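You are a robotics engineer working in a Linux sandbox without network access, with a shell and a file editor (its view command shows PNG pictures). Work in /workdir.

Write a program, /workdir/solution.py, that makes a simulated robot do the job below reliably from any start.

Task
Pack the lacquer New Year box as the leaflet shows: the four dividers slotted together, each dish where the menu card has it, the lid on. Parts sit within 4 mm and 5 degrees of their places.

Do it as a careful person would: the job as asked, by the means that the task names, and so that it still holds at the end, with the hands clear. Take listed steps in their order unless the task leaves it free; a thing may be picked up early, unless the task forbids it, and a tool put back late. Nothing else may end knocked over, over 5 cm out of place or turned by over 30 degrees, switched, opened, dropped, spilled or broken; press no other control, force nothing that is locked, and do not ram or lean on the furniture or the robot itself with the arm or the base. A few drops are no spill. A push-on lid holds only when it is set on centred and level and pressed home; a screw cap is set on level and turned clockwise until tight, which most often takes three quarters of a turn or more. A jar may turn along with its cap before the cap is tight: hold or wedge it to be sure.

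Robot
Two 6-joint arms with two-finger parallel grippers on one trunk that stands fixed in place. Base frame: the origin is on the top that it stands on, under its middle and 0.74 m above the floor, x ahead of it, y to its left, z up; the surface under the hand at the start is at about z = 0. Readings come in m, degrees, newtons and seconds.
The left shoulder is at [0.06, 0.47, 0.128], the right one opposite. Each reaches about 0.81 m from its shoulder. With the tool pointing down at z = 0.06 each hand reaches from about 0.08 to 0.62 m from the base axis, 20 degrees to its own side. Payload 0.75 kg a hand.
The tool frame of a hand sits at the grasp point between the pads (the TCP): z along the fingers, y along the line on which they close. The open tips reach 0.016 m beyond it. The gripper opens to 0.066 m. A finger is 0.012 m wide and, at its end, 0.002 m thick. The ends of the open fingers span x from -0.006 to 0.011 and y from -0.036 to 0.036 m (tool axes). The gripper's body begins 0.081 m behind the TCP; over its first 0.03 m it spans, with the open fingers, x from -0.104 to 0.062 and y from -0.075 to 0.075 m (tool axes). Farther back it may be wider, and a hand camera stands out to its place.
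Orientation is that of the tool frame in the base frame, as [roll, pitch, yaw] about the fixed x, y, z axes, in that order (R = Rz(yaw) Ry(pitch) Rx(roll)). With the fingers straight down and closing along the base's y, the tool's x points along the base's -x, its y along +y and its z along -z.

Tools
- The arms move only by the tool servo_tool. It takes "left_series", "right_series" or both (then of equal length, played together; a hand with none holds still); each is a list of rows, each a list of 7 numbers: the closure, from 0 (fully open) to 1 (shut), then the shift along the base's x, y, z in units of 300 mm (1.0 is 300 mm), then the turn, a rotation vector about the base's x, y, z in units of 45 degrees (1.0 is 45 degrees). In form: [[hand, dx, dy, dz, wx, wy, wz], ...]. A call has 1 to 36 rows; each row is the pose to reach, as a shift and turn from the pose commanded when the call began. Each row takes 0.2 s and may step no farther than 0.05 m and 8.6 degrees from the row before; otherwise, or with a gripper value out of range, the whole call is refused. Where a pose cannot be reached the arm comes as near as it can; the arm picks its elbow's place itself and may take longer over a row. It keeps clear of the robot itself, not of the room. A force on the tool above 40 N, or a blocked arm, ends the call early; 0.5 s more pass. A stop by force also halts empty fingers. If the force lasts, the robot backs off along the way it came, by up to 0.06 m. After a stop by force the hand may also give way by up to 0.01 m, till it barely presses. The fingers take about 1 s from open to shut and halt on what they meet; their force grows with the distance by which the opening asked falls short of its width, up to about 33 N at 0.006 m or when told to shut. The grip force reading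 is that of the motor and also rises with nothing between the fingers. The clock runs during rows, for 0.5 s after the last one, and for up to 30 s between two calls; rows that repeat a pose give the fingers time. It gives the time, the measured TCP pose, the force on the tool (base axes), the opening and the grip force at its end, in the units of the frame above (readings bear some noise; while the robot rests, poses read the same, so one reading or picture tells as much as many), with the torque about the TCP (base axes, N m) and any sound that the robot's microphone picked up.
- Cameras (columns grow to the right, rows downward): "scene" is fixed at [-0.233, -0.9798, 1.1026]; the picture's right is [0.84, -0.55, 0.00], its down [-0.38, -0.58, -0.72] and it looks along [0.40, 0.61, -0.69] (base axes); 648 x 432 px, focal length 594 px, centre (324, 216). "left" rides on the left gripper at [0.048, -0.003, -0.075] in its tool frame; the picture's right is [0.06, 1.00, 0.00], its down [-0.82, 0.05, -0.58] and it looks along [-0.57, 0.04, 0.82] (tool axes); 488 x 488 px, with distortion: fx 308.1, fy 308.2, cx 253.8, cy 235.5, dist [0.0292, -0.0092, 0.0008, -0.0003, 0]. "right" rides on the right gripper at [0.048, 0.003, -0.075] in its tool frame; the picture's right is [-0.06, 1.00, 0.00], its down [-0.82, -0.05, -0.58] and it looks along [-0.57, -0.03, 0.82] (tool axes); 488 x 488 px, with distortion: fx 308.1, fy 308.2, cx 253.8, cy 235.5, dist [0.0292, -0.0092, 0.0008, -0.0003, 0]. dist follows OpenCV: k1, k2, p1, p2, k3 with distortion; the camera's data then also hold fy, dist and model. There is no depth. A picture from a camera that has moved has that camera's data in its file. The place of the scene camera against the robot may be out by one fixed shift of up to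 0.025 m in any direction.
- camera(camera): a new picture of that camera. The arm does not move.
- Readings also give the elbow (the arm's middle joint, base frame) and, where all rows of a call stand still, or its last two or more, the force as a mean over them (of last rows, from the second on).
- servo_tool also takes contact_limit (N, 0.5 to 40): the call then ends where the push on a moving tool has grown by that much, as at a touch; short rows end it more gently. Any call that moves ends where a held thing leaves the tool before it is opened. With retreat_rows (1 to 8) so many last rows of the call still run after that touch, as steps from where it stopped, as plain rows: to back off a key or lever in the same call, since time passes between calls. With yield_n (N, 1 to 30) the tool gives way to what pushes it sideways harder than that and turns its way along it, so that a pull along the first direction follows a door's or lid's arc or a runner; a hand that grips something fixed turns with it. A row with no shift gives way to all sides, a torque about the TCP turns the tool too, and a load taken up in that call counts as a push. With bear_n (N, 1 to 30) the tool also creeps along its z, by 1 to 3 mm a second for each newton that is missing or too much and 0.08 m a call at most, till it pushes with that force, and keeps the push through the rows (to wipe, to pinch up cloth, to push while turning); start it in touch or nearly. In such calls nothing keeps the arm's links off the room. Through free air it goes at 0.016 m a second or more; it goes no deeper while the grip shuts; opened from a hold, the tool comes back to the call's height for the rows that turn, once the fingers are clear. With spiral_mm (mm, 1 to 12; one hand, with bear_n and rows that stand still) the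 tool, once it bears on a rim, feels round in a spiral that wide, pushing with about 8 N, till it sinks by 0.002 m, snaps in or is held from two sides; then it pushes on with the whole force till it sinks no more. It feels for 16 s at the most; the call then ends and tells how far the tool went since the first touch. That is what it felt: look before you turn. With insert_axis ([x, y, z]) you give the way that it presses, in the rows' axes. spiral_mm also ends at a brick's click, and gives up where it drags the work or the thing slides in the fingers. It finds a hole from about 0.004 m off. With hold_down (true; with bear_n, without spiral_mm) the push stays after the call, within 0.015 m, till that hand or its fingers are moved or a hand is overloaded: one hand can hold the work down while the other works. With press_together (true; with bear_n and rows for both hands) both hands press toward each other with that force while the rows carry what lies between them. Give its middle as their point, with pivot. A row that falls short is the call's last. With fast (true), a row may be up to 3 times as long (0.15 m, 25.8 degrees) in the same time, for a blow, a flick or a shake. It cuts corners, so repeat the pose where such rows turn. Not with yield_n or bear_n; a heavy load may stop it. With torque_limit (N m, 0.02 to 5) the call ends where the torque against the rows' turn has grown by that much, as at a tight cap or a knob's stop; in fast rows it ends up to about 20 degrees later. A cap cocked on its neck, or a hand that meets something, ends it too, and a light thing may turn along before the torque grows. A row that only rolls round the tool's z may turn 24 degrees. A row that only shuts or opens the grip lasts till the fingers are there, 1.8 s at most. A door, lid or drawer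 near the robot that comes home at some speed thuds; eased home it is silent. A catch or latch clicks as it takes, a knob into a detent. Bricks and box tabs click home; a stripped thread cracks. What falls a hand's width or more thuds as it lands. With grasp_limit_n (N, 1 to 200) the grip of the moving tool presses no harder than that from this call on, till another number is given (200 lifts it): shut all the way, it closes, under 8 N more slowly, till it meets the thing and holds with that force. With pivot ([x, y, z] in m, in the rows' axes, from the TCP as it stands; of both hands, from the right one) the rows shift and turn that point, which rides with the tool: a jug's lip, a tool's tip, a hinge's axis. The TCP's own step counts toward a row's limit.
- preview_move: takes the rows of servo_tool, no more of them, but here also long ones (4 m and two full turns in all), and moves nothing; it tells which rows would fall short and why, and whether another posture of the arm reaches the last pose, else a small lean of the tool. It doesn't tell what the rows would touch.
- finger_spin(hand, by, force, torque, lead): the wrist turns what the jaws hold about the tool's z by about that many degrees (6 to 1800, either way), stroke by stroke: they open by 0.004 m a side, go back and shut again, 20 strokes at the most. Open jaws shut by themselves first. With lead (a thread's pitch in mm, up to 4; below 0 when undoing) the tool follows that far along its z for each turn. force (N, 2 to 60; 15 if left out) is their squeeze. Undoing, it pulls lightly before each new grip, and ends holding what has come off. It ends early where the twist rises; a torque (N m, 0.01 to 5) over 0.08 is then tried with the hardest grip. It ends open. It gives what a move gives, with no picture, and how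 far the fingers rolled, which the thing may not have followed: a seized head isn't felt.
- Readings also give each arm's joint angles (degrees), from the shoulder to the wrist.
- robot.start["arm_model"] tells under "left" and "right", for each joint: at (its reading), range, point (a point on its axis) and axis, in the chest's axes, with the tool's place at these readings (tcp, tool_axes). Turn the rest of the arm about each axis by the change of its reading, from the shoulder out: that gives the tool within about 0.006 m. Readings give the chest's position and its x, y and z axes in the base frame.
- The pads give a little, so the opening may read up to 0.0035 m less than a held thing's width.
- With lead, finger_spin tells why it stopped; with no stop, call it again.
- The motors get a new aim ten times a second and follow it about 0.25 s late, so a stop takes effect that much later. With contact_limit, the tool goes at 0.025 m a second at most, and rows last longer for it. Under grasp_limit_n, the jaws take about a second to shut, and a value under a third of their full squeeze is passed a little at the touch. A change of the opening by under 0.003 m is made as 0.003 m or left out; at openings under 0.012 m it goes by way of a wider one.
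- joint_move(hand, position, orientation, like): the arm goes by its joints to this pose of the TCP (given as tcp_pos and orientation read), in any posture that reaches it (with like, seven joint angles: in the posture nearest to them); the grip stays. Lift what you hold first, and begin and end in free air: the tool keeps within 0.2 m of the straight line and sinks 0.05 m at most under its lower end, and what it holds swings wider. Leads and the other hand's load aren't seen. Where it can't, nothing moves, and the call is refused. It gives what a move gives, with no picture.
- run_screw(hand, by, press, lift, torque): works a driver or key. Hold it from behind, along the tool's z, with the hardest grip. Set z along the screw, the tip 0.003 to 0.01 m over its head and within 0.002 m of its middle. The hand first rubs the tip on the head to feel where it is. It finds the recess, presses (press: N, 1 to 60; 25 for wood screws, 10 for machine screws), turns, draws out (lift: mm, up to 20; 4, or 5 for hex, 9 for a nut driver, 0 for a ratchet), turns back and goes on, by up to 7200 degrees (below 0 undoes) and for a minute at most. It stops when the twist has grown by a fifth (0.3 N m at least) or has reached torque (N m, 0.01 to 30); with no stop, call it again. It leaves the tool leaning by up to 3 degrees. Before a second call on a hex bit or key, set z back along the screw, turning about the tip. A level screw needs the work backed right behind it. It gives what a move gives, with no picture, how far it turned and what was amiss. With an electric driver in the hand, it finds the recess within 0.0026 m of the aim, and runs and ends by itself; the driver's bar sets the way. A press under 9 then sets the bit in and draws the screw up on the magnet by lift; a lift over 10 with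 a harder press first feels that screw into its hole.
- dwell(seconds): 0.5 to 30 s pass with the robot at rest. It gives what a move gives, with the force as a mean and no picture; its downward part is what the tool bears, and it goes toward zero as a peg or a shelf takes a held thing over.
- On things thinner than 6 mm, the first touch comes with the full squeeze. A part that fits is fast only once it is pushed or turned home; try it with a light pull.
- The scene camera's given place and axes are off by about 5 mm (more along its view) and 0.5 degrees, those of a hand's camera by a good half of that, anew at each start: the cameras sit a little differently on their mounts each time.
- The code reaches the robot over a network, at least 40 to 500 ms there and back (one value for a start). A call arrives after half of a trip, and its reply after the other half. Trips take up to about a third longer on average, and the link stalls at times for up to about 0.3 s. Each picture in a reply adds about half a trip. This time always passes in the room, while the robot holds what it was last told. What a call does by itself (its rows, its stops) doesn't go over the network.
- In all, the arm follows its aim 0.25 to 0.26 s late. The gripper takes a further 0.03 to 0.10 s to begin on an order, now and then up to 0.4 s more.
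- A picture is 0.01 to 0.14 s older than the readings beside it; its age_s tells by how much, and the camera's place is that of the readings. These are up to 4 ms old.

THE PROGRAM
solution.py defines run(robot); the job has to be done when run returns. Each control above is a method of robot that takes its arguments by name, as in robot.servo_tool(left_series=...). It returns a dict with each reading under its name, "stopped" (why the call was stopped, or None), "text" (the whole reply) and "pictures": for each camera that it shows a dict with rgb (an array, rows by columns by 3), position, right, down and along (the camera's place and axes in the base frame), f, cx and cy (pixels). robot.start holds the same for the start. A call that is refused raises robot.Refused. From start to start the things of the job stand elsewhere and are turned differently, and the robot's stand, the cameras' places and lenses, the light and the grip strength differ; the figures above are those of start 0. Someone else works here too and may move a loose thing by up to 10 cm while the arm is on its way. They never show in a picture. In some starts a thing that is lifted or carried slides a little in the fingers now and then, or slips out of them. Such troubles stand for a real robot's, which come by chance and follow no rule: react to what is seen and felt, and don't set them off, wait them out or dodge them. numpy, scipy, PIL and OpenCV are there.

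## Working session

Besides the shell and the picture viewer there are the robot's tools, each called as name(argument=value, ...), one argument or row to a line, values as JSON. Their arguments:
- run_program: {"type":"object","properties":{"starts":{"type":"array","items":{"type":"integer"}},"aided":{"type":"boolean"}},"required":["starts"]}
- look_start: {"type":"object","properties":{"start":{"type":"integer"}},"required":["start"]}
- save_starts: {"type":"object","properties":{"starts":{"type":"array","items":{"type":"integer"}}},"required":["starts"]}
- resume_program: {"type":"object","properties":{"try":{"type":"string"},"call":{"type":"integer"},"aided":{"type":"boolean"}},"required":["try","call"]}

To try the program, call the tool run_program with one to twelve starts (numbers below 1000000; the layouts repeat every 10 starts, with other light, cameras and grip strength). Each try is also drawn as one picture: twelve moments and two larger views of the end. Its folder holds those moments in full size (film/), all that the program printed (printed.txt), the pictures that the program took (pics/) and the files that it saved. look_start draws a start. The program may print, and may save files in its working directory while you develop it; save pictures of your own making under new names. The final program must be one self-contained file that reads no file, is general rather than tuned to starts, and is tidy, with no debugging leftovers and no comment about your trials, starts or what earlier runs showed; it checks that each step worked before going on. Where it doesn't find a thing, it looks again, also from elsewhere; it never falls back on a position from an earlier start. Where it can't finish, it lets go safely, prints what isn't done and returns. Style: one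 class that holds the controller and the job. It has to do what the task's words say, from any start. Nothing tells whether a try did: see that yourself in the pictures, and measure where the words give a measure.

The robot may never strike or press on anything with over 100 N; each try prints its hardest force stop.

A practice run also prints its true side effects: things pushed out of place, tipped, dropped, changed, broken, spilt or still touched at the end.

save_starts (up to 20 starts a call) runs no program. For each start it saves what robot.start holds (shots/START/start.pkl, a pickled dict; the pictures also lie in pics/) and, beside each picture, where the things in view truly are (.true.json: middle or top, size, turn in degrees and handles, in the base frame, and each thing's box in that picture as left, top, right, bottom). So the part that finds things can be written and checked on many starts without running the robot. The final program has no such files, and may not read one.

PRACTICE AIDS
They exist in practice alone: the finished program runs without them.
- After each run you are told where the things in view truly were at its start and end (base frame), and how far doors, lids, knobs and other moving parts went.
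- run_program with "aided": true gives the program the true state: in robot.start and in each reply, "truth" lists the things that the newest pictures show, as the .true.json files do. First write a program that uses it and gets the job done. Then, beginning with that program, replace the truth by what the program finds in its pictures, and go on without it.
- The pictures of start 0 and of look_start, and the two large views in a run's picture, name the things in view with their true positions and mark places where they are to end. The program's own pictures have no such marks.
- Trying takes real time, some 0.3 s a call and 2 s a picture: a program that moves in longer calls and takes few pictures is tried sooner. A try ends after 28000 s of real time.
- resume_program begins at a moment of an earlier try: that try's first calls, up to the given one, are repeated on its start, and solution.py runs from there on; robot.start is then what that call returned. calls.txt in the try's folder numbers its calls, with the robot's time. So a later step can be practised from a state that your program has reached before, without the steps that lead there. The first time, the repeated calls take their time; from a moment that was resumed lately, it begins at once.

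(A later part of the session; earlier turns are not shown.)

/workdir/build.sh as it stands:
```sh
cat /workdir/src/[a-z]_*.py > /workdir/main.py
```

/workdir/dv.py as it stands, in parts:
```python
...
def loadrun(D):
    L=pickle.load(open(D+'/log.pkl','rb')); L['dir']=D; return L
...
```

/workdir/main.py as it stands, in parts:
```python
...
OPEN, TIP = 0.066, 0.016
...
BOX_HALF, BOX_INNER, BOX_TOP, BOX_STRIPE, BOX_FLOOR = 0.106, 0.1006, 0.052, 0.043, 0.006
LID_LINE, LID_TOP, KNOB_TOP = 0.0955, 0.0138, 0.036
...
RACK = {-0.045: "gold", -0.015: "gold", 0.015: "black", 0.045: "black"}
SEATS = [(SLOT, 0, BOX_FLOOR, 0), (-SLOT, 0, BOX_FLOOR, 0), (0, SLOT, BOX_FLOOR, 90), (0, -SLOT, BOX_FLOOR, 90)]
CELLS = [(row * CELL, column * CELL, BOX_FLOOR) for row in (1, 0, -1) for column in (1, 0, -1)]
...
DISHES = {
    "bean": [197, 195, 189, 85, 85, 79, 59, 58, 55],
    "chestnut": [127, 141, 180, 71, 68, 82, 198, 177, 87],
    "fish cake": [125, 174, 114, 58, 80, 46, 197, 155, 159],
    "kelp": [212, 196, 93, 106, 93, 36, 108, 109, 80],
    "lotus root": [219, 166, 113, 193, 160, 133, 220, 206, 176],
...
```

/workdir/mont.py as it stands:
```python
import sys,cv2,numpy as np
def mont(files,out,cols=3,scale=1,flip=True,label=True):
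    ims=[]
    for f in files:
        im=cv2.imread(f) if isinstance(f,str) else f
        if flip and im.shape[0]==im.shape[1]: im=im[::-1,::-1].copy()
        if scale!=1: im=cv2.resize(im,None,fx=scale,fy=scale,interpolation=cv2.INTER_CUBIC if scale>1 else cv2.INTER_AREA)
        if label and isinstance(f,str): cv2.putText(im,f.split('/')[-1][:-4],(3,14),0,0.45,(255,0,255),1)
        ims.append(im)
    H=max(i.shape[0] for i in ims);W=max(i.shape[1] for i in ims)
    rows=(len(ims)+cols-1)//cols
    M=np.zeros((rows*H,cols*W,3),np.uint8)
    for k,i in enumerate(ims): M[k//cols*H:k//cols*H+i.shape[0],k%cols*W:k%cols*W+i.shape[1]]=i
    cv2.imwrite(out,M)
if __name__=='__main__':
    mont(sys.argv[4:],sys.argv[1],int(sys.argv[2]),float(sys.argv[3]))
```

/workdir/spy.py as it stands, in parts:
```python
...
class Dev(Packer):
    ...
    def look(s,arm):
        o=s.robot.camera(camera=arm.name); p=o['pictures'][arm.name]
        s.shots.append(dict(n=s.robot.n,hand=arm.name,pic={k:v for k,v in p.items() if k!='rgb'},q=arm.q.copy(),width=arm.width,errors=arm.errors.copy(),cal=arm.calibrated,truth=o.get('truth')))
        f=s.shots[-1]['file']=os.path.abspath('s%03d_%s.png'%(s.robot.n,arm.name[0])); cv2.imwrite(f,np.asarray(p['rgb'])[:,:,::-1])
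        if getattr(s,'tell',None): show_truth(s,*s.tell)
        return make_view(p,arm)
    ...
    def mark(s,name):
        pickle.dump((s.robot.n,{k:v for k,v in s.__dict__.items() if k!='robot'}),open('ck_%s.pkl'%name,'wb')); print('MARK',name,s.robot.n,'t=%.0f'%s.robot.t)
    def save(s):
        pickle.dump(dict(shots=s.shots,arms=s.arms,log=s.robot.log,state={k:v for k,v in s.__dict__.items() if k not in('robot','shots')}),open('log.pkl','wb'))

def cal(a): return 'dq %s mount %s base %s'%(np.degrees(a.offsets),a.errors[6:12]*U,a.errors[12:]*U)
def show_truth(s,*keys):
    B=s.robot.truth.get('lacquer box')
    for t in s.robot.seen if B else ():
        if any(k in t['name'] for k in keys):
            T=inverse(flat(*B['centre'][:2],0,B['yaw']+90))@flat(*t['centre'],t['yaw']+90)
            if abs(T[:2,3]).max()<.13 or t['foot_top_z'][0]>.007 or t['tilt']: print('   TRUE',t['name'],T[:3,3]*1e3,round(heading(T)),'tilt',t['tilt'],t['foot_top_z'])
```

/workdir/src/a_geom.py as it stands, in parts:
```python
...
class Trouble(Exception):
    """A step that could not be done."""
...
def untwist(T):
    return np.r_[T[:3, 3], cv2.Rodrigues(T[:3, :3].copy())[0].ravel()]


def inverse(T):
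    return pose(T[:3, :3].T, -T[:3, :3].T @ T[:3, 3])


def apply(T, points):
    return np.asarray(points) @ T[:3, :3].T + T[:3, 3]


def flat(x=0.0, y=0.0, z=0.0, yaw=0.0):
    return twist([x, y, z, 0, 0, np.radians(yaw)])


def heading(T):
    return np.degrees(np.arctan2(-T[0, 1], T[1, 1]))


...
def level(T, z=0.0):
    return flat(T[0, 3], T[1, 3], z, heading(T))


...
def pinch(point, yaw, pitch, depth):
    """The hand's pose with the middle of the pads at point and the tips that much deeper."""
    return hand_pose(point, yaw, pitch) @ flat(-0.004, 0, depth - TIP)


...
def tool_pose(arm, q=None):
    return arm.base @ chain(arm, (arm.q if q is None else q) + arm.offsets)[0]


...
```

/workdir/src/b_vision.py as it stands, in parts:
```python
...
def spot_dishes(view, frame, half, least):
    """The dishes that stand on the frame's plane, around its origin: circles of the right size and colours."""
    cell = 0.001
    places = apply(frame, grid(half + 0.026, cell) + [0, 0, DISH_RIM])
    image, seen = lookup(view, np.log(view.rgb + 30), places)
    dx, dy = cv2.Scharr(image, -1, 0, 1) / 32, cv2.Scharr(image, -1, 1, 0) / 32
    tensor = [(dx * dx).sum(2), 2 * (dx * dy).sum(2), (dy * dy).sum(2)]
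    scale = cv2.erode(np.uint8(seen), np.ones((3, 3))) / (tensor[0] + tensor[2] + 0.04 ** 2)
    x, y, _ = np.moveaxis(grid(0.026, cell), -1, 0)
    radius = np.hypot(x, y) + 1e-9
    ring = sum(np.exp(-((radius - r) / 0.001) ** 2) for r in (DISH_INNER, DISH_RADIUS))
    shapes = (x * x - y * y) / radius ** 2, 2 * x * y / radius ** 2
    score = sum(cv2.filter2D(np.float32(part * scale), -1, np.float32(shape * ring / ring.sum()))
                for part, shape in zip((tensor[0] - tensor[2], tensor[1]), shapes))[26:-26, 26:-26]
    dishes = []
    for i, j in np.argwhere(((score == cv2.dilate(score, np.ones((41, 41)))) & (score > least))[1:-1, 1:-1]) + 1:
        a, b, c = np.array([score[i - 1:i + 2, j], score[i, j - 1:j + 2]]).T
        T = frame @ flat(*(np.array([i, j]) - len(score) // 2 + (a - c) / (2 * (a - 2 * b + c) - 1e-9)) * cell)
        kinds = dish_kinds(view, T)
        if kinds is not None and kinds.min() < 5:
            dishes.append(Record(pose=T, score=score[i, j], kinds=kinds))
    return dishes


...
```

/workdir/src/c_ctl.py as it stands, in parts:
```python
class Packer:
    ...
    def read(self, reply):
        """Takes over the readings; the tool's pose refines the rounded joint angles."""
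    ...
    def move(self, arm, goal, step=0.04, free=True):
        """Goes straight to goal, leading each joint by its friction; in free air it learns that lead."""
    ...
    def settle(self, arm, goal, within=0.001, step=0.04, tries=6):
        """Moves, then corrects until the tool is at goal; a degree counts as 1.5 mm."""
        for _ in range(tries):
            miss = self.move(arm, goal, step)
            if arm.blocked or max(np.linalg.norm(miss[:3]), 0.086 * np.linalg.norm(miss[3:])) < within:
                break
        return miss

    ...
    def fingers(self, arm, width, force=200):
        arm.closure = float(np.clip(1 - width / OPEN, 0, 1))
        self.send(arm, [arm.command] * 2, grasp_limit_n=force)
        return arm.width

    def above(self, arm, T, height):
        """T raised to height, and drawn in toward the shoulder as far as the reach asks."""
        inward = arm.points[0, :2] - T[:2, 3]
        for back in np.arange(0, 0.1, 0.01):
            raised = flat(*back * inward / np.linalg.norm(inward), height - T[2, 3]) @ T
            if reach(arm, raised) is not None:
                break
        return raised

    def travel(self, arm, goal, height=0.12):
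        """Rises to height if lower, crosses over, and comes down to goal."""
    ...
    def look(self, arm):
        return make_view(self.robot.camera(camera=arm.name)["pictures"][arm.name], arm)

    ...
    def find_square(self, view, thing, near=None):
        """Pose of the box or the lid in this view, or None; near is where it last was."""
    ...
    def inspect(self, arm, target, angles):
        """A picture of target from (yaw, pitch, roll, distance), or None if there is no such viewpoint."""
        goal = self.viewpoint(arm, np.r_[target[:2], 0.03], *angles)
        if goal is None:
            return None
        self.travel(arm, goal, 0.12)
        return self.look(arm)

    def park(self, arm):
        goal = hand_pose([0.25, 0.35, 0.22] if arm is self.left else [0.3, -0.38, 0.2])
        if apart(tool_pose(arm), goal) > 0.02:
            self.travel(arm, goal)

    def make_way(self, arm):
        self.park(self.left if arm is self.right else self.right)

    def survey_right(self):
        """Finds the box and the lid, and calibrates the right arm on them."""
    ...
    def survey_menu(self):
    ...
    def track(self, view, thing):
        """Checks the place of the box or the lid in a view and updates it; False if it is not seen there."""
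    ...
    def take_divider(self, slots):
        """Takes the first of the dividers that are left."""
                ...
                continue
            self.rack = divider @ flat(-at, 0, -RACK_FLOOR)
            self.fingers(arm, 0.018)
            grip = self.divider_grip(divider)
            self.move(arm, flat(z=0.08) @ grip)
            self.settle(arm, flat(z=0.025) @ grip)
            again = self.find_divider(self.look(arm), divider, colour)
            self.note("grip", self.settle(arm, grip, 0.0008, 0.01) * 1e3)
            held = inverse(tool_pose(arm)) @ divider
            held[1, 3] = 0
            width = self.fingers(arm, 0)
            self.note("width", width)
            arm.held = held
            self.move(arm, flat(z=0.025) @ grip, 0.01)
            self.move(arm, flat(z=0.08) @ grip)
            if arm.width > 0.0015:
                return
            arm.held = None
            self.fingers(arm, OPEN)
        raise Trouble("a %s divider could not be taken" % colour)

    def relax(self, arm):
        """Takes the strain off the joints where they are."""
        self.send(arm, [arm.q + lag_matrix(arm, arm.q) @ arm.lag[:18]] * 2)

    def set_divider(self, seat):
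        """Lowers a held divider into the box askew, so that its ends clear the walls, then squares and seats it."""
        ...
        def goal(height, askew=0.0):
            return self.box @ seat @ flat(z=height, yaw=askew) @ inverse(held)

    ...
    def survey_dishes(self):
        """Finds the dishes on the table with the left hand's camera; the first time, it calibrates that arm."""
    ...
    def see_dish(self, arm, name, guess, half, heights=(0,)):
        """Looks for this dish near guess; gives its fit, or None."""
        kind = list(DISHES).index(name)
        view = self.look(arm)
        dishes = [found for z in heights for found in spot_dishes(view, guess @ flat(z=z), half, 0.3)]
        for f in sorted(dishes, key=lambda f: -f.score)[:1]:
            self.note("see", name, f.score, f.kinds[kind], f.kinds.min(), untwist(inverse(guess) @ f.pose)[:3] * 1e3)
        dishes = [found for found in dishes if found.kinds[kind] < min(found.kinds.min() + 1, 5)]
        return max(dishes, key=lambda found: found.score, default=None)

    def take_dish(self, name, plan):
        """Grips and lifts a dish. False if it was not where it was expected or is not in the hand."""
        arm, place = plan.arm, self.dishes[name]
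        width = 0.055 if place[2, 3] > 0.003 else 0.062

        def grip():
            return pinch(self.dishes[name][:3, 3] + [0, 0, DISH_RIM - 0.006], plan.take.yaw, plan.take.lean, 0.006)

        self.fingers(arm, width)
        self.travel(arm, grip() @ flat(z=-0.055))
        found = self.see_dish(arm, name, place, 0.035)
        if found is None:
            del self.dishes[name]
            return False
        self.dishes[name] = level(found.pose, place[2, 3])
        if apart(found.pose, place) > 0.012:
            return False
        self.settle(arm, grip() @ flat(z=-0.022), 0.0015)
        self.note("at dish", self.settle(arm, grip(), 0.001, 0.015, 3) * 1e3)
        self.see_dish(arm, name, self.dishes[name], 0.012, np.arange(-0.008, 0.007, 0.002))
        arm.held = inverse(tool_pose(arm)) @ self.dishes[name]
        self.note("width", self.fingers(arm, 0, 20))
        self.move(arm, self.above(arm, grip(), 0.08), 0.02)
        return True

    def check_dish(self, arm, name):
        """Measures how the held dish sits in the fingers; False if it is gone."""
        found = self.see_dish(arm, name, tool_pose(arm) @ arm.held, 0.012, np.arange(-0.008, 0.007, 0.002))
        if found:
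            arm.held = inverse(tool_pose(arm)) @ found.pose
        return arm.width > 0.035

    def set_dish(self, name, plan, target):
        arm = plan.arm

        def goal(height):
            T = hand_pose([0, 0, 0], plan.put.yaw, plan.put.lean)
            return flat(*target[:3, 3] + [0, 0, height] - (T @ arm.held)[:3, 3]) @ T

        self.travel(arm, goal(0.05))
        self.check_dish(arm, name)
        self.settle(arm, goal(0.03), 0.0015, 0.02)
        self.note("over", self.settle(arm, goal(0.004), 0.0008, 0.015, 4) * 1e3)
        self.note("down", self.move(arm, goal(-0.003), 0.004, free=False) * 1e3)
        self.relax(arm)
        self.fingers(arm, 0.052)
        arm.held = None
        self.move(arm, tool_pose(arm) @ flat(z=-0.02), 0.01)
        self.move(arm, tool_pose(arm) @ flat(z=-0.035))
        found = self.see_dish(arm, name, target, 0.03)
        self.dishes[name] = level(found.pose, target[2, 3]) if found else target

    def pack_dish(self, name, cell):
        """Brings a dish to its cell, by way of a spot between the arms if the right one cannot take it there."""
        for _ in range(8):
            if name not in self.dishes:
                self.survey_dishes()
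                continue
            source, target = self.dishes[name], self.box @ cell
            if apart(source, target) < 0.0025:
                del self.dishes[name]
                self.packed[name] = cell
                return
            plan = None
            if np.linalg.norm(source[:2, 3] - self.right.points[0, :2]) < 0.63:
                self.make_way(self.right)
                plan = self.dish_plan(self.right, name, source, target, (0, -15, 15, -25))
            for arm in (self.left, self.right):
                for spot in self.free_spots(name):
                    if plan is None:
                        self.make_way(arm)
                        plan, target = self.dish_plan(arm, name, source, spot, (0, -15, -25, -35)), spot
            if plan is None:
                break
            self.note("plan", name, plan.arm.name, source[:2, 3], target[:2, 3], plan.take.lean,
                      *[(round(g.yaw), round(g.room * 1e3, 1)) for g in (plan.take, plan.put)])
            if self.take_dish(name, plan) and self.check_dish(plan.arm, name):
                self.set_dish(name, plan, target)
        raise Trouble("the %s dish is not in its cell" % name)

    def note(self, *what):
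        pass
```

View /workdir/v/a.png

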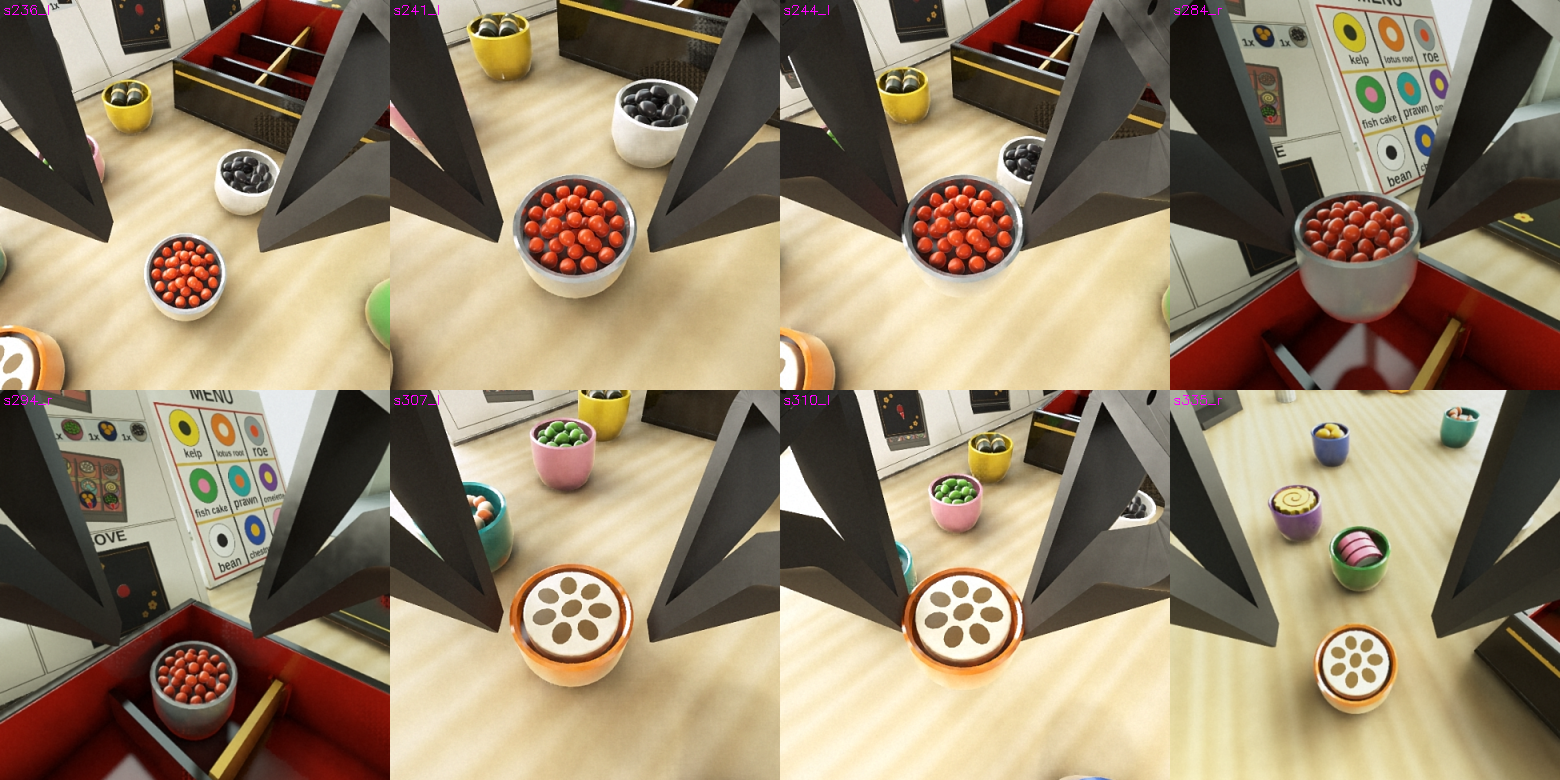

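```bash
cd /workdir; cat > an24.py <<'E'
from dv import *
L=loadrun(sys.argv[1]); a,b=int(sys.argv[2]),int(sys.argv[3]); h=sys.argv[4] if len(sys.argv)>4 else 'right'
for n,k,kw,o in L['log']:
    if a<=n<=b:
        if k=='servo_tool': print(n,len(kw.get(h+'_series',[])),np.array(kw.get(h+'_series',[[0]*7])[-1][1:4])*300,np.array(o[h+'_tcp_pos'])*1e3,o[h+'_orientation'],o[h+'_width'],o[h+'_gripper_force'],o[h+'_force'],o['time'])
        elif k=='camera': print(n,'cam',[(t['name'][:5],t['centre'],t['tilt']) for t in o.get('truth') or [] if len(sys.argv)>5 and sys.argv[5] in t['name']])
E
python3 an24.py runs/015_start22 284 294 right roe; python3 an24.py runs/015_start22 248 259 left roe;  python3 an24.py runs/015_start22 345 394 right lotus | tail -22
```

```text
284 cam [('roe d', [0.468, -0.184, 0.074], 0)]
285 3 [ -0.44  -0.9  -19.72] [ 468.3 -190.1   73. ] [178.2, 24.1, 139.5] 0.045 20.1 [0.3, 0.0, 0.6] 380.4
286 4 [  0.39   0.03 -25.84] [ 467.5 -190.8   47.9] [178.2, 24.1, 139.4] 0.045 19.3 [1.1, 2.0, -0.2] 381.8
287 2 [2.84 2.02 4.08] [ 468.8 -190.6   47.3] [178.6, 24.2, 139.5] 0.045 20.0 [-4.5, -3.4, -1.2] 382.8
288 2 [-1.27  1.3  13.24] [ 469.1 -190.2   47.4] [178.4, 24.1, 139.6] 0.045 20.0 [3.2, 3.5, -1.7] 383.8
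289 4 [ -1.97  -1.7  -24.33] [ 469.2 -189.7   43.7] [178.5, 24.5, 139.6] 0.045 19.2 [-2.6, -0.3, 7.0] 385.1
290 2 [ 2.75  1.83 13.82] [ 470.  -189.3   44.9] [178.4, 24.6, 139.5] 0.045 19.5 [-3.2, -2.6, -1.5] 386.1
291 2 [0. 0. 0.] [ 470.6 -188.7   45.7] [178.2, 24.6, 139.4] 0.0519 0.1 [-1.7, -1.5, -1.4] 387.3
292 4 [-5.2   8.02 30.95] [ 466.1 -183.9   62.4] [178.7, 24.6, 139.7] 0.0519 0.1 [0.5, -0.1, -3.2] 388.6
293 3 [-11.48   8.05  30.46] [ 456.3 -174.8   94.4] [178.7, 24.8, 139.9] 0.0519 0.0 [0.4, 0.3, -2.8] 389.8
294 cam [('roe d', [0.469, -0.184, 0.025], 0)]
248 cam [('roe d', [0.18, -0.048, 0.071], 0)]
249 3 [  1.31  -1.63 -21.95] [181.7 -60.   70.4] [176.5, 1.6, 97.4] 0.0447 19.0 [0.9, -1.4, 1.2] 341.8
250 4 [ -3.35  -1.32 -26.25] [181.4 -60.5  42. ] [176.5, 1.7, 96.9] 0.0447 18.1 [0.5, -1.6, 0.3] 343.2
251 2 [-0.2  -2.53  4.35] [181.1 -61.6  41.5] [176.5, 1.7, 97.0] 0.0447 18.9 [0.1, 0.7, 0.4] 344.2
252 2 [-0.25  0.84 17.83] [180.1 -59.2  40.3] [176.6, 1.0, 97.0] 0.0447 18.7 [1.2, -7.7, -1.4] 345.1
253 2 [ 0.93 -4.77  5.8 ] [180.  -61.1  42.6] [176.7, 1.6, 97.1] 0.0447 18.3 [-0.2, 0.2, -2.3] 346.1
254 4 [ -0.63   5.66 -32.74] [179.5 -62.1  40.2] [176.7, 2.0, 96.8] 0.0447 18.6 [0.9, -2.2, 10.6] 347.5
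255 2 [ 0.61 -3.24 16.39] [179.8 -62.1  40.1] [176.7, 2.0, 96.8] 0.0447 18.8 [-0.5, -1.1, -0.2] 348.5
256 2 [0. 0. 0.] [179.9 -62.2  40.3] [176.7, 2.0, 96.8] 0.0519 0.1 [0.1, -0.9, -0.1] 349.6
257 4 [ 0.3  -0.76 33.33] [180.2 -62.3  57.9] [176.7, 2.0, 97.0] 0.0519 0.1 [0.4, -1.0, -2.4] 351.0
258 3 [ 2.42  2.97 33.7 ] [180.3 -61.3  91.5] [176.7, 2.3, 97.3] 0.0519 0.0 [0.6, 0.4, -3.3] 352.2
259 cam [('roe d', [0.182, -0.05, 0.019], 0)]
372 2 [ 1.27 -1.42 -0.43] [ 456.5 -125.3   46.7] [179.9, 1.7, 5.3] 0.0549 0.0 [-3.9, -2.6, 5.1] 476.9
373 cam [('lotus', [0.459, -0.122, 0.025], 0)]
374 2 [0. 0. 0.] [ 457.9 -126.7   44.2] [179.7, 1.7, 5.2] 0.045 19.0 [-1.3, -1.1, 8.3] 478.6
375 4 [-0.91  2.96 57.2 ] [ 458.4 -126.3   76.3] [179.5, 1.9, 5.3] 0.045 18.5 [-0.5, -0.2, -3.2] 480.0
376 cam [('lotus', [0.46, -0.122, 0.057], 0)]
377 3 [-1.42 -1.15 41.29] [ 457.5 -126.7  116. ] [179.5, 2.1, 5.6] 0.045 18.5 [0.3, -0.4, -3.6] 481.3
378 2 [-2.63  1.53  0.23] [ 456.5 -124.6  121. ] [179.6, 1.9, 5.7] 0.045 18.6 [-1.5, -1.3, -3.0] 482.2
379 2 [ -0.74   0.04 -42.31] [ 453.9 -122.1  103.5] [179.7, 2.0, 5.2] 0.045 18.1 [1.1, 0.4, 0.7] 483.2
380 cam [('lotus', [0.456, -0.118, 0.083], 0)]
381 3 [  4.88  -2.63 -17.21] [ 458.8 -124.8   85.9] [179.7, 2.0, 5.2] 0.045 18.5 [0.6, 1.7, 1.4] 484.5
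382 2 [-0.62  3.29 23.43] [ 457.1 -123.4   84. ] [179.5, 1.8, 5.7] 0.045 18.1 [0.2, -0.6, -2.3] 485.4
383 2 [2.74 1.55 5.17] [ 458.2 -121.8   86.9] [180.0, 1.5, 5.4] 0.045 18.3 [0.3, 0.8, -2.2] 486.4
384 4 [ -2.38  -4.07 -53.31] [ 458.4 -123.6   59.9] [-179.9, 1.4, 5.4] 0.045 18.7 [-0.1, 0.5, 0.5] 487.8
385 2 [-0.44  2.23  2.46] [ 457.7 -124.6   58.6] [179.7, 1.6, 5.4] 0.045 18.4 [-4.2, -4.8, -0.9] 488.8
386 2 [-1.17  1.45  0.76] [ 457.  -123.7   58.6] [179.5, 1.8, 5.5] 0.045 18.1 [-4.6, -4.2, -0.8] 489.7
387 2 [ 3.69  0.71 25.47] [ 456.7 -122.9   60.6] [179.8, 1.9, 5.4] 0.045 18.6 [-0.2, 0.3, -2.1] 490.7
388 4 [ -1.86  -4.   -34.77] [ 457.  -123.9   51.8] [179.9, 1.4, 5.4] 0.045 18.7 [0.2, 0.3, 1.7] 492.1
389 2 [-0.07  1.98 11.96] [ 456.7 -124.8   49.4] [179.9, 1.5, 5.4] 0.045 18.4 [3.1, 3.1, -0.2] 493.1
390 2 [0. 0. 0.] [ 456.6 -124.9   49.3] [179.9, 1.5, 5.4] 0.0519 0.1 [3.0, 2.7, -0.1] 494.2
391 4 [-0.02  0.02 31.39] [ 456.8 -125.1   70. ] [180.0, 1.4, 5.4] 0.0519 0.1 [-0.7, 0.8, -2.5] 495.6
392 3 [-1.89 -1.58 35.38] [ 457.6 -125.3  105.5] [180.0, 1.4, 5.4] 0.0519 0.1 [0.4, -0.4, -1.7] 496.8
393 cam [('lotus', [0.459, -0.12, 0.025], 0)]
```

```bash
cd /workdir; python3 - <<'E'
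p='src/c_ctl.py'; s=open(p).read()
i=s.index('        kind = list(DISHES).index(name)\n'); j=s.index('    def take_dish')
s=s[:i]+'''        view, kind = self.look(arm), list(DISHES).index(name)
        dishes = [(found.score - 0.1 * found.kinds[kind] - 15 * abs(z), found) for z in heights
                  for found in spot_dishes(view, guess @ flat(z=z), half, 0.3)
                  if found.kinds[kind] < min(found.kinds.min() + 1, 5)]
        f = max(dishes, key=lambda dish: dish[0])[1] if dishes else None
        self.note("see", name, *(f and (f.score, f.kinds[kind], f.kinds.min(), untwist(inverse(guess) @ f.pose)[:3] * 1e3) or ()))
        return f

'''+s[j:]
s=s.replace('''        self.see_dish(arm, name, self.dishes[name], 0.012, np.arange(-0.008, 0.007, 0.002))
''','''        self.see_dish(arm, name, self.dishes[name], 0.012)
''')
s=s.replace('''        self.settle(arm, goal(0.03), 0.0015, 0.02)
        self.note("over", self.settle(arm, goal(0.004), 0.0008, 0.015, 4) * 1e3)
        self.note("down", self.move(arm, goal(-0.003), 0.004, free=False) * 1e3)
        self.relax(arm)
''','''        self.settle(arm, goal(0.028), 0.002, 0.02)
        self.note("over", self.settle(arm, goal(0.006), 0.0012, 0.012, 4) * 1e3)
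        self.note("down", self.move(arm, goal(-0.002), 0.004, free=False) * 1e3)
''')
s=s.replace("(round(g.yaw), round(g.room * 1e3, 1))","(round(g.yaw), round(float(g.room) * 1e3, 1))")
open(p,'w').write(s)
E
sh build.sh
```

```text
(no output)
```

resume_program(
  try="013_start22",
  call=213,
  aided=true,
)

```text
start 22: the program ran to its end; ended at 937 s after 592 calls; force stops 0; side effects: none; picture: runs/016_start22/film.png
truly, at the start (base frame, m): lacquer box middle [0.387, -0.134, 0.026], turned -78.0 degrees; gold divider middle [0.188, -0.426, 0.017], turned -95.0 degrees; black divider middle [0.248, -0.431, 0.017], turned -95.0 degrees; gold divider middle [0.218, -0.429, 0.017], turned -95.0 degrees; black divider middle [0.278, -0.434, 0.017], turned -95.0 degrees; bean dish middle [0.34, 0.034, 0.019], turned -101.0 degrees; chestnut dish middle [0.25, 0.229, 0.019], turned -88.0 degrees; pea dish middle [0.448, 0.12, 0.019], turned -26.0 degrees; fish cake dish middle [0.213, 0.04, 0.019], turned 4.0 degrees; prawn dish middle [0.423, 0.214, 0.019], turned 81.0 degrees; omelette dish middle [0.18, 0.113, 0.019], turned 77.0 degrees; kelp dish middle [0.48, 0.041, 0.019], turned 141.0 degrees; lotus root dish middle [0.341, 0.214, 0.019], turned -145.0 degrees; roe dish middle [0.318, 0.119, 0.019], turned -142.0 degrees; lacquer lid middle [0.445, -0.441, 0.018], turned -89.0 degrees; leaflet middle [0.641, -0.054, 0.133], turned -91.0 degrees
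truly, at the end (base frame, m): lacquer box middle [0.387, -0.134, 0.026], turned -78.0 degrees; gold divider middle [0.421, -0.126, 0.018], turned 102.0 degrees; black divider middle [0.38, -0.1, 0.018], turned -167.0 degrees; gold divider middle [0.354, -0.141, 0.018], turned -78.0 degrees; black divider middle [0.395, -0.167, 0.018], turned -167.0 degrees; bean dish middle [0.309, -0.084, 0.025], turned -11.0 degrees; chestnut dish middle [0.321, -0.149, 0.025], turned -162.0 degrees; pea dish middle [0.335, -0.214, 0.025], turned 49.0 degrees; fish cake dish middle [0.372, -0.068, 0.025], turned 33.0 degrees; prawn dish middle [0.38, -0.141, 0.025], turned 38.0 degrees; omelette dish middle [0.402, -0.199, 0.025], turned 108.0 degrees; lotus root dish middle [0.454, -0.12, 0.025], turned -71.0 degrees; roe dish middle [0.466, -0.186, 0.025], turned 84.0 degrees; lacquer lid middle [0.445, -0.441, 0.018], turned -89.0 degrees; spinner nut middle [0.237, 0.45, 0.013], turned -90.0 degrees; oil cup middle [0.307, 0.49, 0.015], turned -90.0 degrees
```

```bash
cd /workdir; grep -E "TRUE|plan|NOTE" runs/016*/out.txt | cut -c1-200 | head -50; grep see runs/016*/out.txt | awk '{print}' | cut -c1-90 | sed -n '1,200p' | awk 'NR%5==0 || NR%5==3' | head -40
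```

```text
232 plan roe left [0.33 0.12] [ 0.19 -0.05] 0 (-48, 28.4) (-78, 26.3)
265 plan roe right [ 0.19 -0.05] [ 0.48 -0.19] -25 (72, 27.5) (-33, 3.8)
   TRUE roe dish [ 66.46 -67.29  25.  ] 162 tilt 0 [0.006, 0.043]
296 plan lotus root left [0.35 0.21] [ 0.19 -0.05] 0 (-48, 18.8) (-78, 26.3)
328 plan lotus root right [ 0.19 -0.05] [ 0.46 -0.12] 0 (72, 21.0) (177, 6.1)
   TRUE lotus root dish [68.45 -0.24 25.  ] 7 tilt 0 [0.006, 0.043]
360 plan kelp left [0.49 0.04] [ 0.19 -0.05] -15 (-48, 13.0) (-78, 27.5)
392 plan kelp right [ 0.19 -0.05] [ 0.45 -0.06] -25 (72, 29.0) (57, 3.8)
425 plan kelp right [ 0.44 -0.06] [ 0.45 -0.06] -25 (57, 4.4) (57, 3.8)
456 plan kelp right [ 0.45 -0.06] [ 0.45 -0.06] -25 (57, 4.3) (57, 3.8)
   TRUE kelp dish [66.52 67.65 25.  ] 173 tilt 0 [0.006, 0.043]
489 plan omelette right [0.19 0.11] [ 0.41 -0.2 ] -15 (72, 17.3) (102, 7.3)
   TRUE omelette dish [  0.18 -66.49  25.  ] -174 tilt 0 [0.006, 0.043]
521 plan prawn left [0.43 0.21] [ 0.19 -0.05] 0 (-63, 12.1) (-78, 26.3)
555 plan prawn right [ 0.19 -0.05] [ 0.4  -0.14] 0 (72, 21.0) (42, 8.0)
570 plan prawn right [ 0.19 -0.05] [ 0.4  -0.14] 0 (72, 21.0) (42, 8.0)
   TRUE prawn dish [-8.3  -5.39 25.  ] 116 tilt 0 [0.006, 0.043]
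597 plan fish cake right [0.22 0.04] [ 0.38 -0.07] 0 (72, 42.6) (102, 7.4)
   TRUE fish cake dish [-0.95 67.68 25.  ] 111 tilt 0 [0.006, 0.043]
627 plan pea left [0.46 0.12] [0.25 0.04] 0 (-78, 14.4) (-63, 26.2)
664 plan pea right [0.25 0.04] [ 0.34 -0.22] 15 (-3, 27.1) (57, 2.7)
   TRUE pea dish [-67.5  -67.44  25.  ] 127 tilt 0 [0.006, 0.043]
691 plan chestnut left [0.26 0.23] [0.25 0.04] 0 (-48, 81.0) (-63, 26.2)
721 plan chestnut right [0.25 0.04] [ 0.33 -0.15] 0 (72, 22.9) (12, 7.4)
   TRUE chestnut dish [-67.68  -0.95  25.  ] -84 tilt 0 [0.006, 0.043]
778 plan bean right [0.35 0.03] [ 0.32 -0.08] -25 (57, 9.8) (147, 3.8)
   TRUE bean dish [-65.9   65.12  25.  ] 67 tilt 0 [0.006, 0.043]
243 see roe 0.5547 1.6525 1.6525 [ 0.08 -0.47  0.  ]
255 see roe 0.8599 1.5402 1.5402 [ 2.09 -1.56  0.  ]
278 see roe 0.5556 1.5703 1.5703 [1.28 2.02 0.  ]
292 see roe 0.9074 1.0406 1.0406 [-1.75 -0.59  0.  ]
310 see lotus root 0.6079 3.829 3.829 [ 0.02 -0.09 -2.  ]
323 see lotus root 0.8656 2.7759 2.7759 [-1.14  0.67  0.  ]
341 see lotus root 0.5544 3.5395 3.5395 [-0.53 -1.7   0.  ]
355 see lotus root 0.9167 3.6763 3.6763 [ 1.45 -0.59  0.  ]
373 see kelp 0.4869 2.6048 2.6048 [0.16 0.21 0.  ]
384 see kelp 0.8187 3.1713 3.1713 [ 0.54 -1.72  0.  ]
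407 see kelp 0.5259 2.4756 2.4756 [1.8  3.73 0.  ]
419 see kelp 0.9258 3.4344 3.4344 [-2.75 -1.94  0.  ]
438 see kelp 0.4802 2.2649 2.2649 [ 1.15  0.67 -0.  ]
452 see kelp 0.9151 3.7176 3.7176 [-1.99 -1.63  0.  ]
473 see kelp 0.4783 2.28 2.28 [ 0.86 -0.15  0.  ]
487 see kelp 0.9234 3.7022 3.7022 [-0.  -0.8  0. ]
503 see omelette 0.4413 3.4158 3.4158 [-0.27 -2.21  0.  ]
517 see omelette 0.8918 3.2533 3.2533 [0.37 0.8  0.  ]
537 see prawn 0.5843 3.6366 3.6366 [ 2.87 -3.46 -6.  ]
551 see prawn 0.9121 4.8243 4.8243 [-2.52  3.46  0.  ]
579 see prawn 0.8643 4.8047 4.8047 [-0.41  0.55  0.  ]
586 see prawn 0.642 3.179 3.179 [ 0.01  7.92 -8.  ]
606 see fish cake 0.8267 1.8475 1.8475 [-0.3  -0.24  0.  ]
613 see fish cake 0.5378 2.4662 2.4662 [ 0.05 -0.35  0.  ]
638 see pea 0.8201 1.6309 1.6309 [-0.22 -0.22  0.  ]
645 see pea 0.5543 1.4748 1.4748 [ 0.13 -0.1   0.  ]
673 see pea 0.815 2.0641 2.0641 [-0.14  0.13  0.  ]
680 see pea 0.6315 2.0159 2.0159 [ 0.11 -0.19  0.  ]
700 see chestnut 0.8757 3.1479 3.1479 [ 0.32 -0.44  0.  ]
707 see chestnut 0.6542 3.7466 3.7466 [-0.06  0.06  0.  ]
728 see chestnut 0.8716 3.7483 3.7483 [-0.09  0.01  0.  ]
735 see chestnut 0.5831 3.0726 3.0726 [-0.92 -0.44  0.  ]
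788 see bean 0.8086 1.1345 1.1345 [0.07 0.59 0.  ]
795 see bean 0.4657 0.8995 0.8995 [-0.1   0.37  0.  ]
```

```bash
cd /workdir; python3 - <<'E'
p='src/c_ctl.py'; s=open(p).read()
i=s.index('    def check_dish'); j=s.index('    def set_dish')
s=s[:i]+'''    def check_dish(self, arm, name):
        """Measures how the held dish sits in the fingers; False if it is gone."""
        self.look(arm)
        return arm.width > 0.035

'''+s[j:]
s=s.replace('''        arm.held = inverse(tool_pose(arm)) @ self.dishes[name]
        self.note("width", self.fingers(arm, 0, 20))
''','''        self.note("width", self.hold(arm, self.dishes[name], 20))
''')
s=s.replace('''            held = inverse(tool_pose(arm)) @ divider
            held[1, 3] = 0
            width = self.fingers(arm, 0)
            self.note("width", width)
            arm.held = held
''','''            self.note("width", self.hold(arm, divider))
''')
s=s.replace('''    def above(self''','''    def hold(self, arm, T, force=200):
        """Shuts the fingers on the thing at T, which centres it between them."""
        arm.held = inverse(tool_pose(arm)) @ T
        up = arm.held[:3, 2]
        arm.held[1, 3] = -up[1] * (0.01 - arm.held[2, 3]) / up[2]
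        width = self.fingers(arm, 0, force)
        self.look(arm)
        return width

    def above(self''')
s=s.replace('''if found.kinds[kind] < min(found.kinds.min() + 1, 5)]''','''if found.kinds[kind] < found.kinds.min() + 1]''')
s=s.replace('''    def note(self, *what):''','''    # ------------------------------------------------------------ the lid

    def locate(self, thing):
        """Looks at the box or the lid from above, and searches for it if it is not where it was."""
        arm, near = self.right, getattr(self, thing)
        for yaw, pitch, distance in ((45, 5, 0.24), (0, 12, 0.3), (90, 15, 0.28)):
            view = self.inspect(arm, getattr(self, thing)[:2, 3], (heading(near) + yaw, pitch, 0, distance))
            if view and self.track(view, thing):
                self.note("locate", thing, untwist(inverse(near) @ getattr(self, thing)) * 1e3)
                return view
            found = view and self.find_square(view, thing, near)
            if found:
                self.note("MOVED", thing, untwist(inverse(near) @ found.pose) * 1e3)
                setattr(self, thing, level(found.pose))
        raise Trouble("the %s was lost from sight" % thing)

    def put_lid(self):
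        arm = self.right
        self.make_way(arm)
        self.fingers(arm, OPEN)
        self.locate("box")
        self.locate("lid")
        grip = pinch(apply(self.lid, [0, 0, KNOB_TOP - 0.005]), heading(self.lid) + 45, 0, 0.01)
        self.travel(arm, flat(z=0.07) @ grip)
        before = self.lid
        self.note("lid", bool(self.track(self.look(arm), "lid")), untwist(inverse(before) @ self.lid) * 1e3)
        grip = self.lid @ inverse(before) @ grip
        self.fingers(arm, 0.05)
        self.settle(arm, flat(z=0.02) @ grip, 0.0015)
        self.note("at lid", self.settle(arm, grip, 0.0008, 0.015, 4) * 1e3)
        self.note("width", self.hold(arm, self.lid))

        def goal(height):
            return self.box @ flat(z=BOX_TOP - 0.006 + height) @ inverse(arm.held)

        self.move(arm, flat(z=0.075) @ grip, 0.02)
        self.look(arm)
        self.move(arm, flat(min(0, self.box[0, 3] - self.lid[0, 3]), 0.02, 0.08) @ grip, 0.02)
        self.move(arm, goal(0.035), 0.025)
        self.look(arm)
        self.note("over", self.settle(arm, goal(0.012), 0.0007, 0.01) * 1e3)
        self.look(arm)
        for height in (0.002, -0.006):
            self.note("down", self.move(arm, goal(height), 0.004, free=False) * 1e3)
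        self.look(arm)
        self.fingers(arm, 0.05)
        arm.held = None
        self.move(arm, flat(z=0.07) @ tool_pose(arm), 0.02)
        self.fingers(arm, OPEN)
        self.inspect(arm, self.box[:2, 3], (heading(self.box) + 45, 5, 0, 0.28))
        self.park(arm)

    def note(self, *what):''')
s=s.replace('''        for _ in range(8):
            if name not in self.dishes:''','''        for _ in range(8):
            if name not in self.dishes:''')
open(p,'w').write(s)
p='src/b_vision.py'; s=open(p).read()
s=s.replace("kinds.min() < 5:","kinds.min() < 7:")
open(p,'w').write(s)
p='spy.py'; s=open(p).read()
s=s.replace("cal=arm.calibrated,","cal=arm.calibrated,base=arm.base.copy(),held=None if arm.held is None else arm.held.copy(),")
open(p,'w').write(s)
E
sh build.sh
cat > solution.py <<'E'
import sys; sys.path.insert(0,'/workdir')
from spy import *
def job(s):
    s.tell=['lid']; s.put_lid()
def run(robot):
    sys.stdout=open('out.txt','w',buffering=1); s=Dev(robot,'/workdir/runs/016_start22/ck_dish6.pkl')
    try: job(s)
    finally: s.save()
E
grep MARK runs/016*/out.txt | tail -1; tail -2 runs/016*/calls.txt | cut -c1-150
```

```text
MARK dish6 805 t=936
804 936.5 s servo_tool
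805 936.6 s camera
```

resume_program(
  try="016_start22",
  call=805,
  aided=true,
)

```text
start 22: the program ran to its end; ended at 980 s after 33 calls; force stops 0; side effects: none; picture: runs/017_start22/film.png
truly, at the start (base frame, m): lacquer box middle [0.387, -0.134, 0.026], turned -78.0 degrees; gold divider middle [0.188, -0.426, 0.017], turned -95.0 degrees; black divider middle [0.248, -0.431, 0.017], turned -95.0 degrees; gold divider middle [0.218, -0.429, 0.017], turned -95.0 degrees; black divider middle [0.278, -0.434, 0.017], turned -95.0 degrees; bean dish middle [0.34, 0.034, 0.019], turned -101.0 degrees; chestnut dish middle [0.25, 0.229, 0.019], turned -88.0 degrees; pea dish middle [0.448, 0.12, 0.019], turned -26.0 degrees; fish cake dish middle [0.213, 0.04, 0.019], turned 4.0 degrees; prawn dish middle [0.423, 0.214, 0.019], turned 81.0 degrees; omelette dish middle [0.18, 0.113, 0.019], turned 77.0 degrees; kelp dish middle [0.48, 0.041, 0.019], turned 141.0 degrees; lotus root dish middle [0.341, 0.214, 0.019], turned -145.0 degrees; roe dish middle [0.318, 0.119, 0.019], turned -142.0 degrees; lacquer lid middle [0.445, -0.441, 0.018], turned -89.0 degrees; leaflet middle [0.641, -0.054, 0.133], turned -91.0 degrees
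truly, at the end (base frame, m): lacquer box middle [0.388, -0.134, 0.026], turned -78.0 degrees; chestnut dish middle [0.321, -0.149, 0.025], turned -162.0 degrees; pea dish middle [0.335, -0.214, 0.025], turned 49.0 degrees; prawn dish middle [0.38, -0.141, 0.025], turned 38.0 degrees; omelette dish middle [0.402, -0.198, 0.025], turned 108.0 degrees; lotus root dish middle [0.454, -0.12, 0.025], turned -71.0 degrees; roe dish middle [0.466, -0.186, 0.025], turned 84.0 degrees; lacquer lid middle [0.387, -0.134, 0.064], turned -78.0 degrees; divider rack middle [0.231, -0.43, 0.008], turned -95.0 degrees; spinner nut middle [0.237, 0.45, 0.013], turned -90.0 degrees; oil cup middle [0.307, 0.49, 0.015], turned -90.0 degrees; shaft collar middle [0.237, 0.53, 0.006], turned -90.0 degrees; fan propeller middle [0.439, 0.465, 0.016], turned -90.0 degrees; menu card middle [0.66, -0.393, 0.107], turned -86.0 degrees; fan frame middle [0.357, 0.7, 0.045], turned -90.0 degrees; square wooden lid middle [0.287, -0.77, 0.021], turned -90.0 degrees
```

```bash
cd /workdir; cut -c1-170 runs/017*/out.txt | head -40; python3 mont.py v/a.png 4 0.8 $(ls runs/017*/s*_r.png | tail -8)
```

```text
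809 locate box [ 0.37  0.12  0.    0.    0.   -0.09]
811 locate lid [ 0.01 -0.1   0.    0.    0.    1.11]
814 lid True [-0.01 -0.03  0.    0.    0.    0.12]
820 at lid [-0.72 -1.21  1.1   1.67 -1.49 -2.68]
822 width 0.0309
   TRUE lacquer lid [  -8.49 -314.1    94.  ] -11 tilt 0 [0.075, 0.113]
   TRUE lacquer lid [-1.6  -2.73 97.  ] 0 tilt 1 [0.077, 0.116]
828 over [ 0.1  -0.66 -0.18 -0.43  2.41  0.4 ]
   TRUE lacquer lid [ 0.  0. 76.] 0 tilt 0 [0.058, 0.095]
830 down [ 0.26 -0.61  1.35  2.75 -0.64  0.09]
831 down [-0.06 -0.67 -6.02  0.89  1.28  0.23]
   TRUE lacquer lid [-0.98  0.21 64.  ] 0 tilt 0 [0.046, 0.082]
   TRUE lacquer lid [-0.98  0.21 64.  ] 0 tilt 0 [0.046, 0.082]
```

View /workdir/v/a.png

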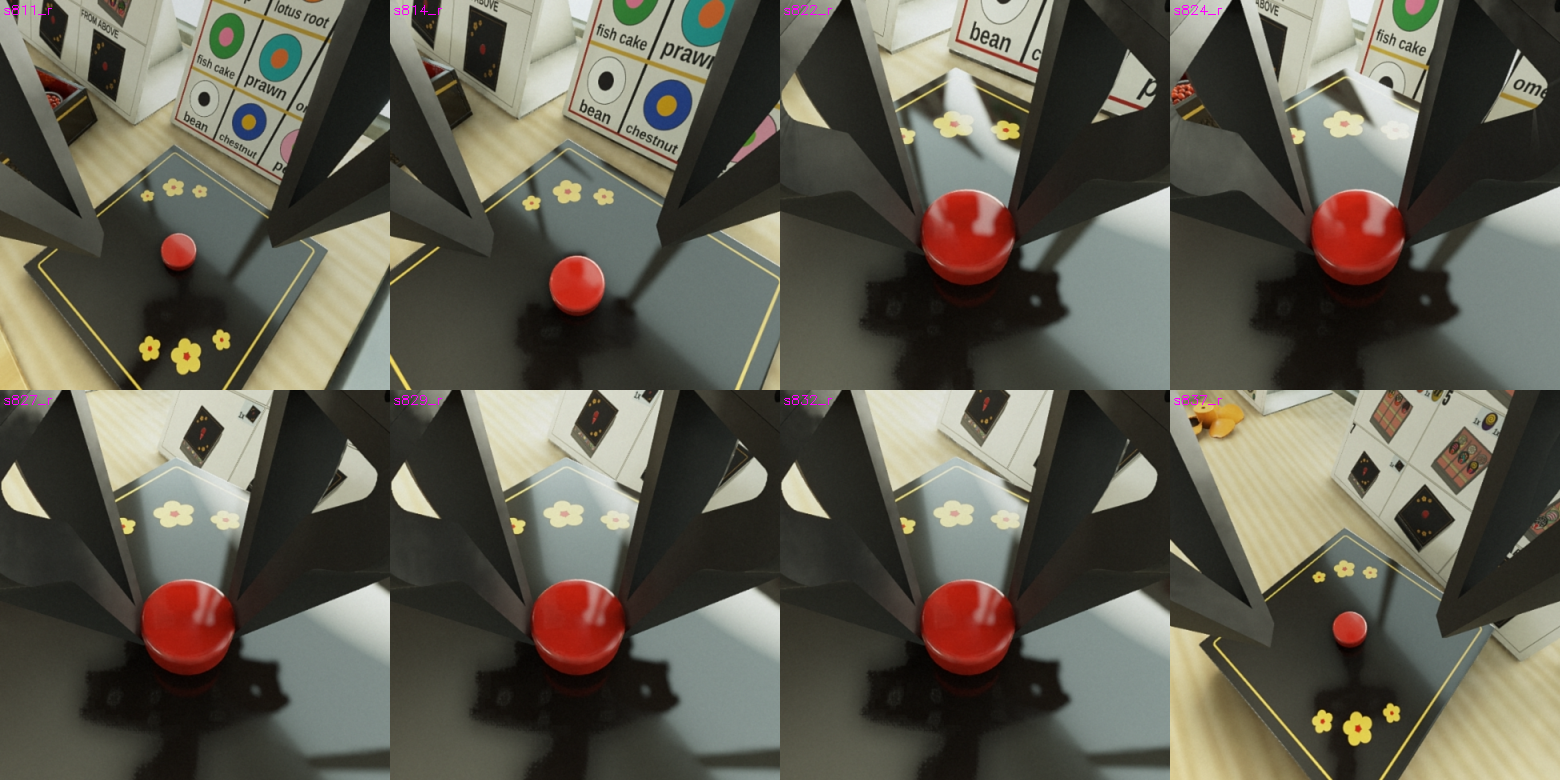

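```bash
cd /workdir; cat > solution.py <<'E'
import sys; sys.path.insert(0,'/workdir')
from spy import *
import traceback
def step(s,name,f):
    try: f()
    except Trouble as e:
        print('TROUBLE',name,e)
        for a in s.arms.values(): a.held=None; s.fingers(a,OPEN)
    s.mark(name)
def job(s):
    s.park(s.left); print(s.survey_right(),cal(s.right)); s.survey_menu(); print(s.menu); s.mark('survey')
    slots=dict(RACK)
    for k,seat in enumerate(SEATS):
        def f():
            s.take_divider(slots); s.look(s.right); s.set_divider(flat(*seat)); s.locate('box'); show_truth(s,'divider')
        step(s,'div%d'%k,f); slots.pop(next(iter(slots)))
    s.survey_dishes(); print(cal(s.left)); s.mark('dishes')
    for k in (2,1,0,5,4,3,8,7,6):
        def f():
            s.pack_dish(s.menu[k],flat(*CELLS[k])); show_truth(s,s.menu[k]); s.locate('box')
        step(s,'dish%d'%k,f)
    step(s,'lid',s.put_lid); show_truth(s,'lid')
def run(robot):
    sys.stdout=open('out.txt','w',buffering=1); s=Dev(robot); t=time.time()
    try: job(s)
    except Exception: traceback.print_exc(file=sys.stdout)
    finally: s.save(); print('WALL',time.time()-t)
E
```

```text
(no output)
```

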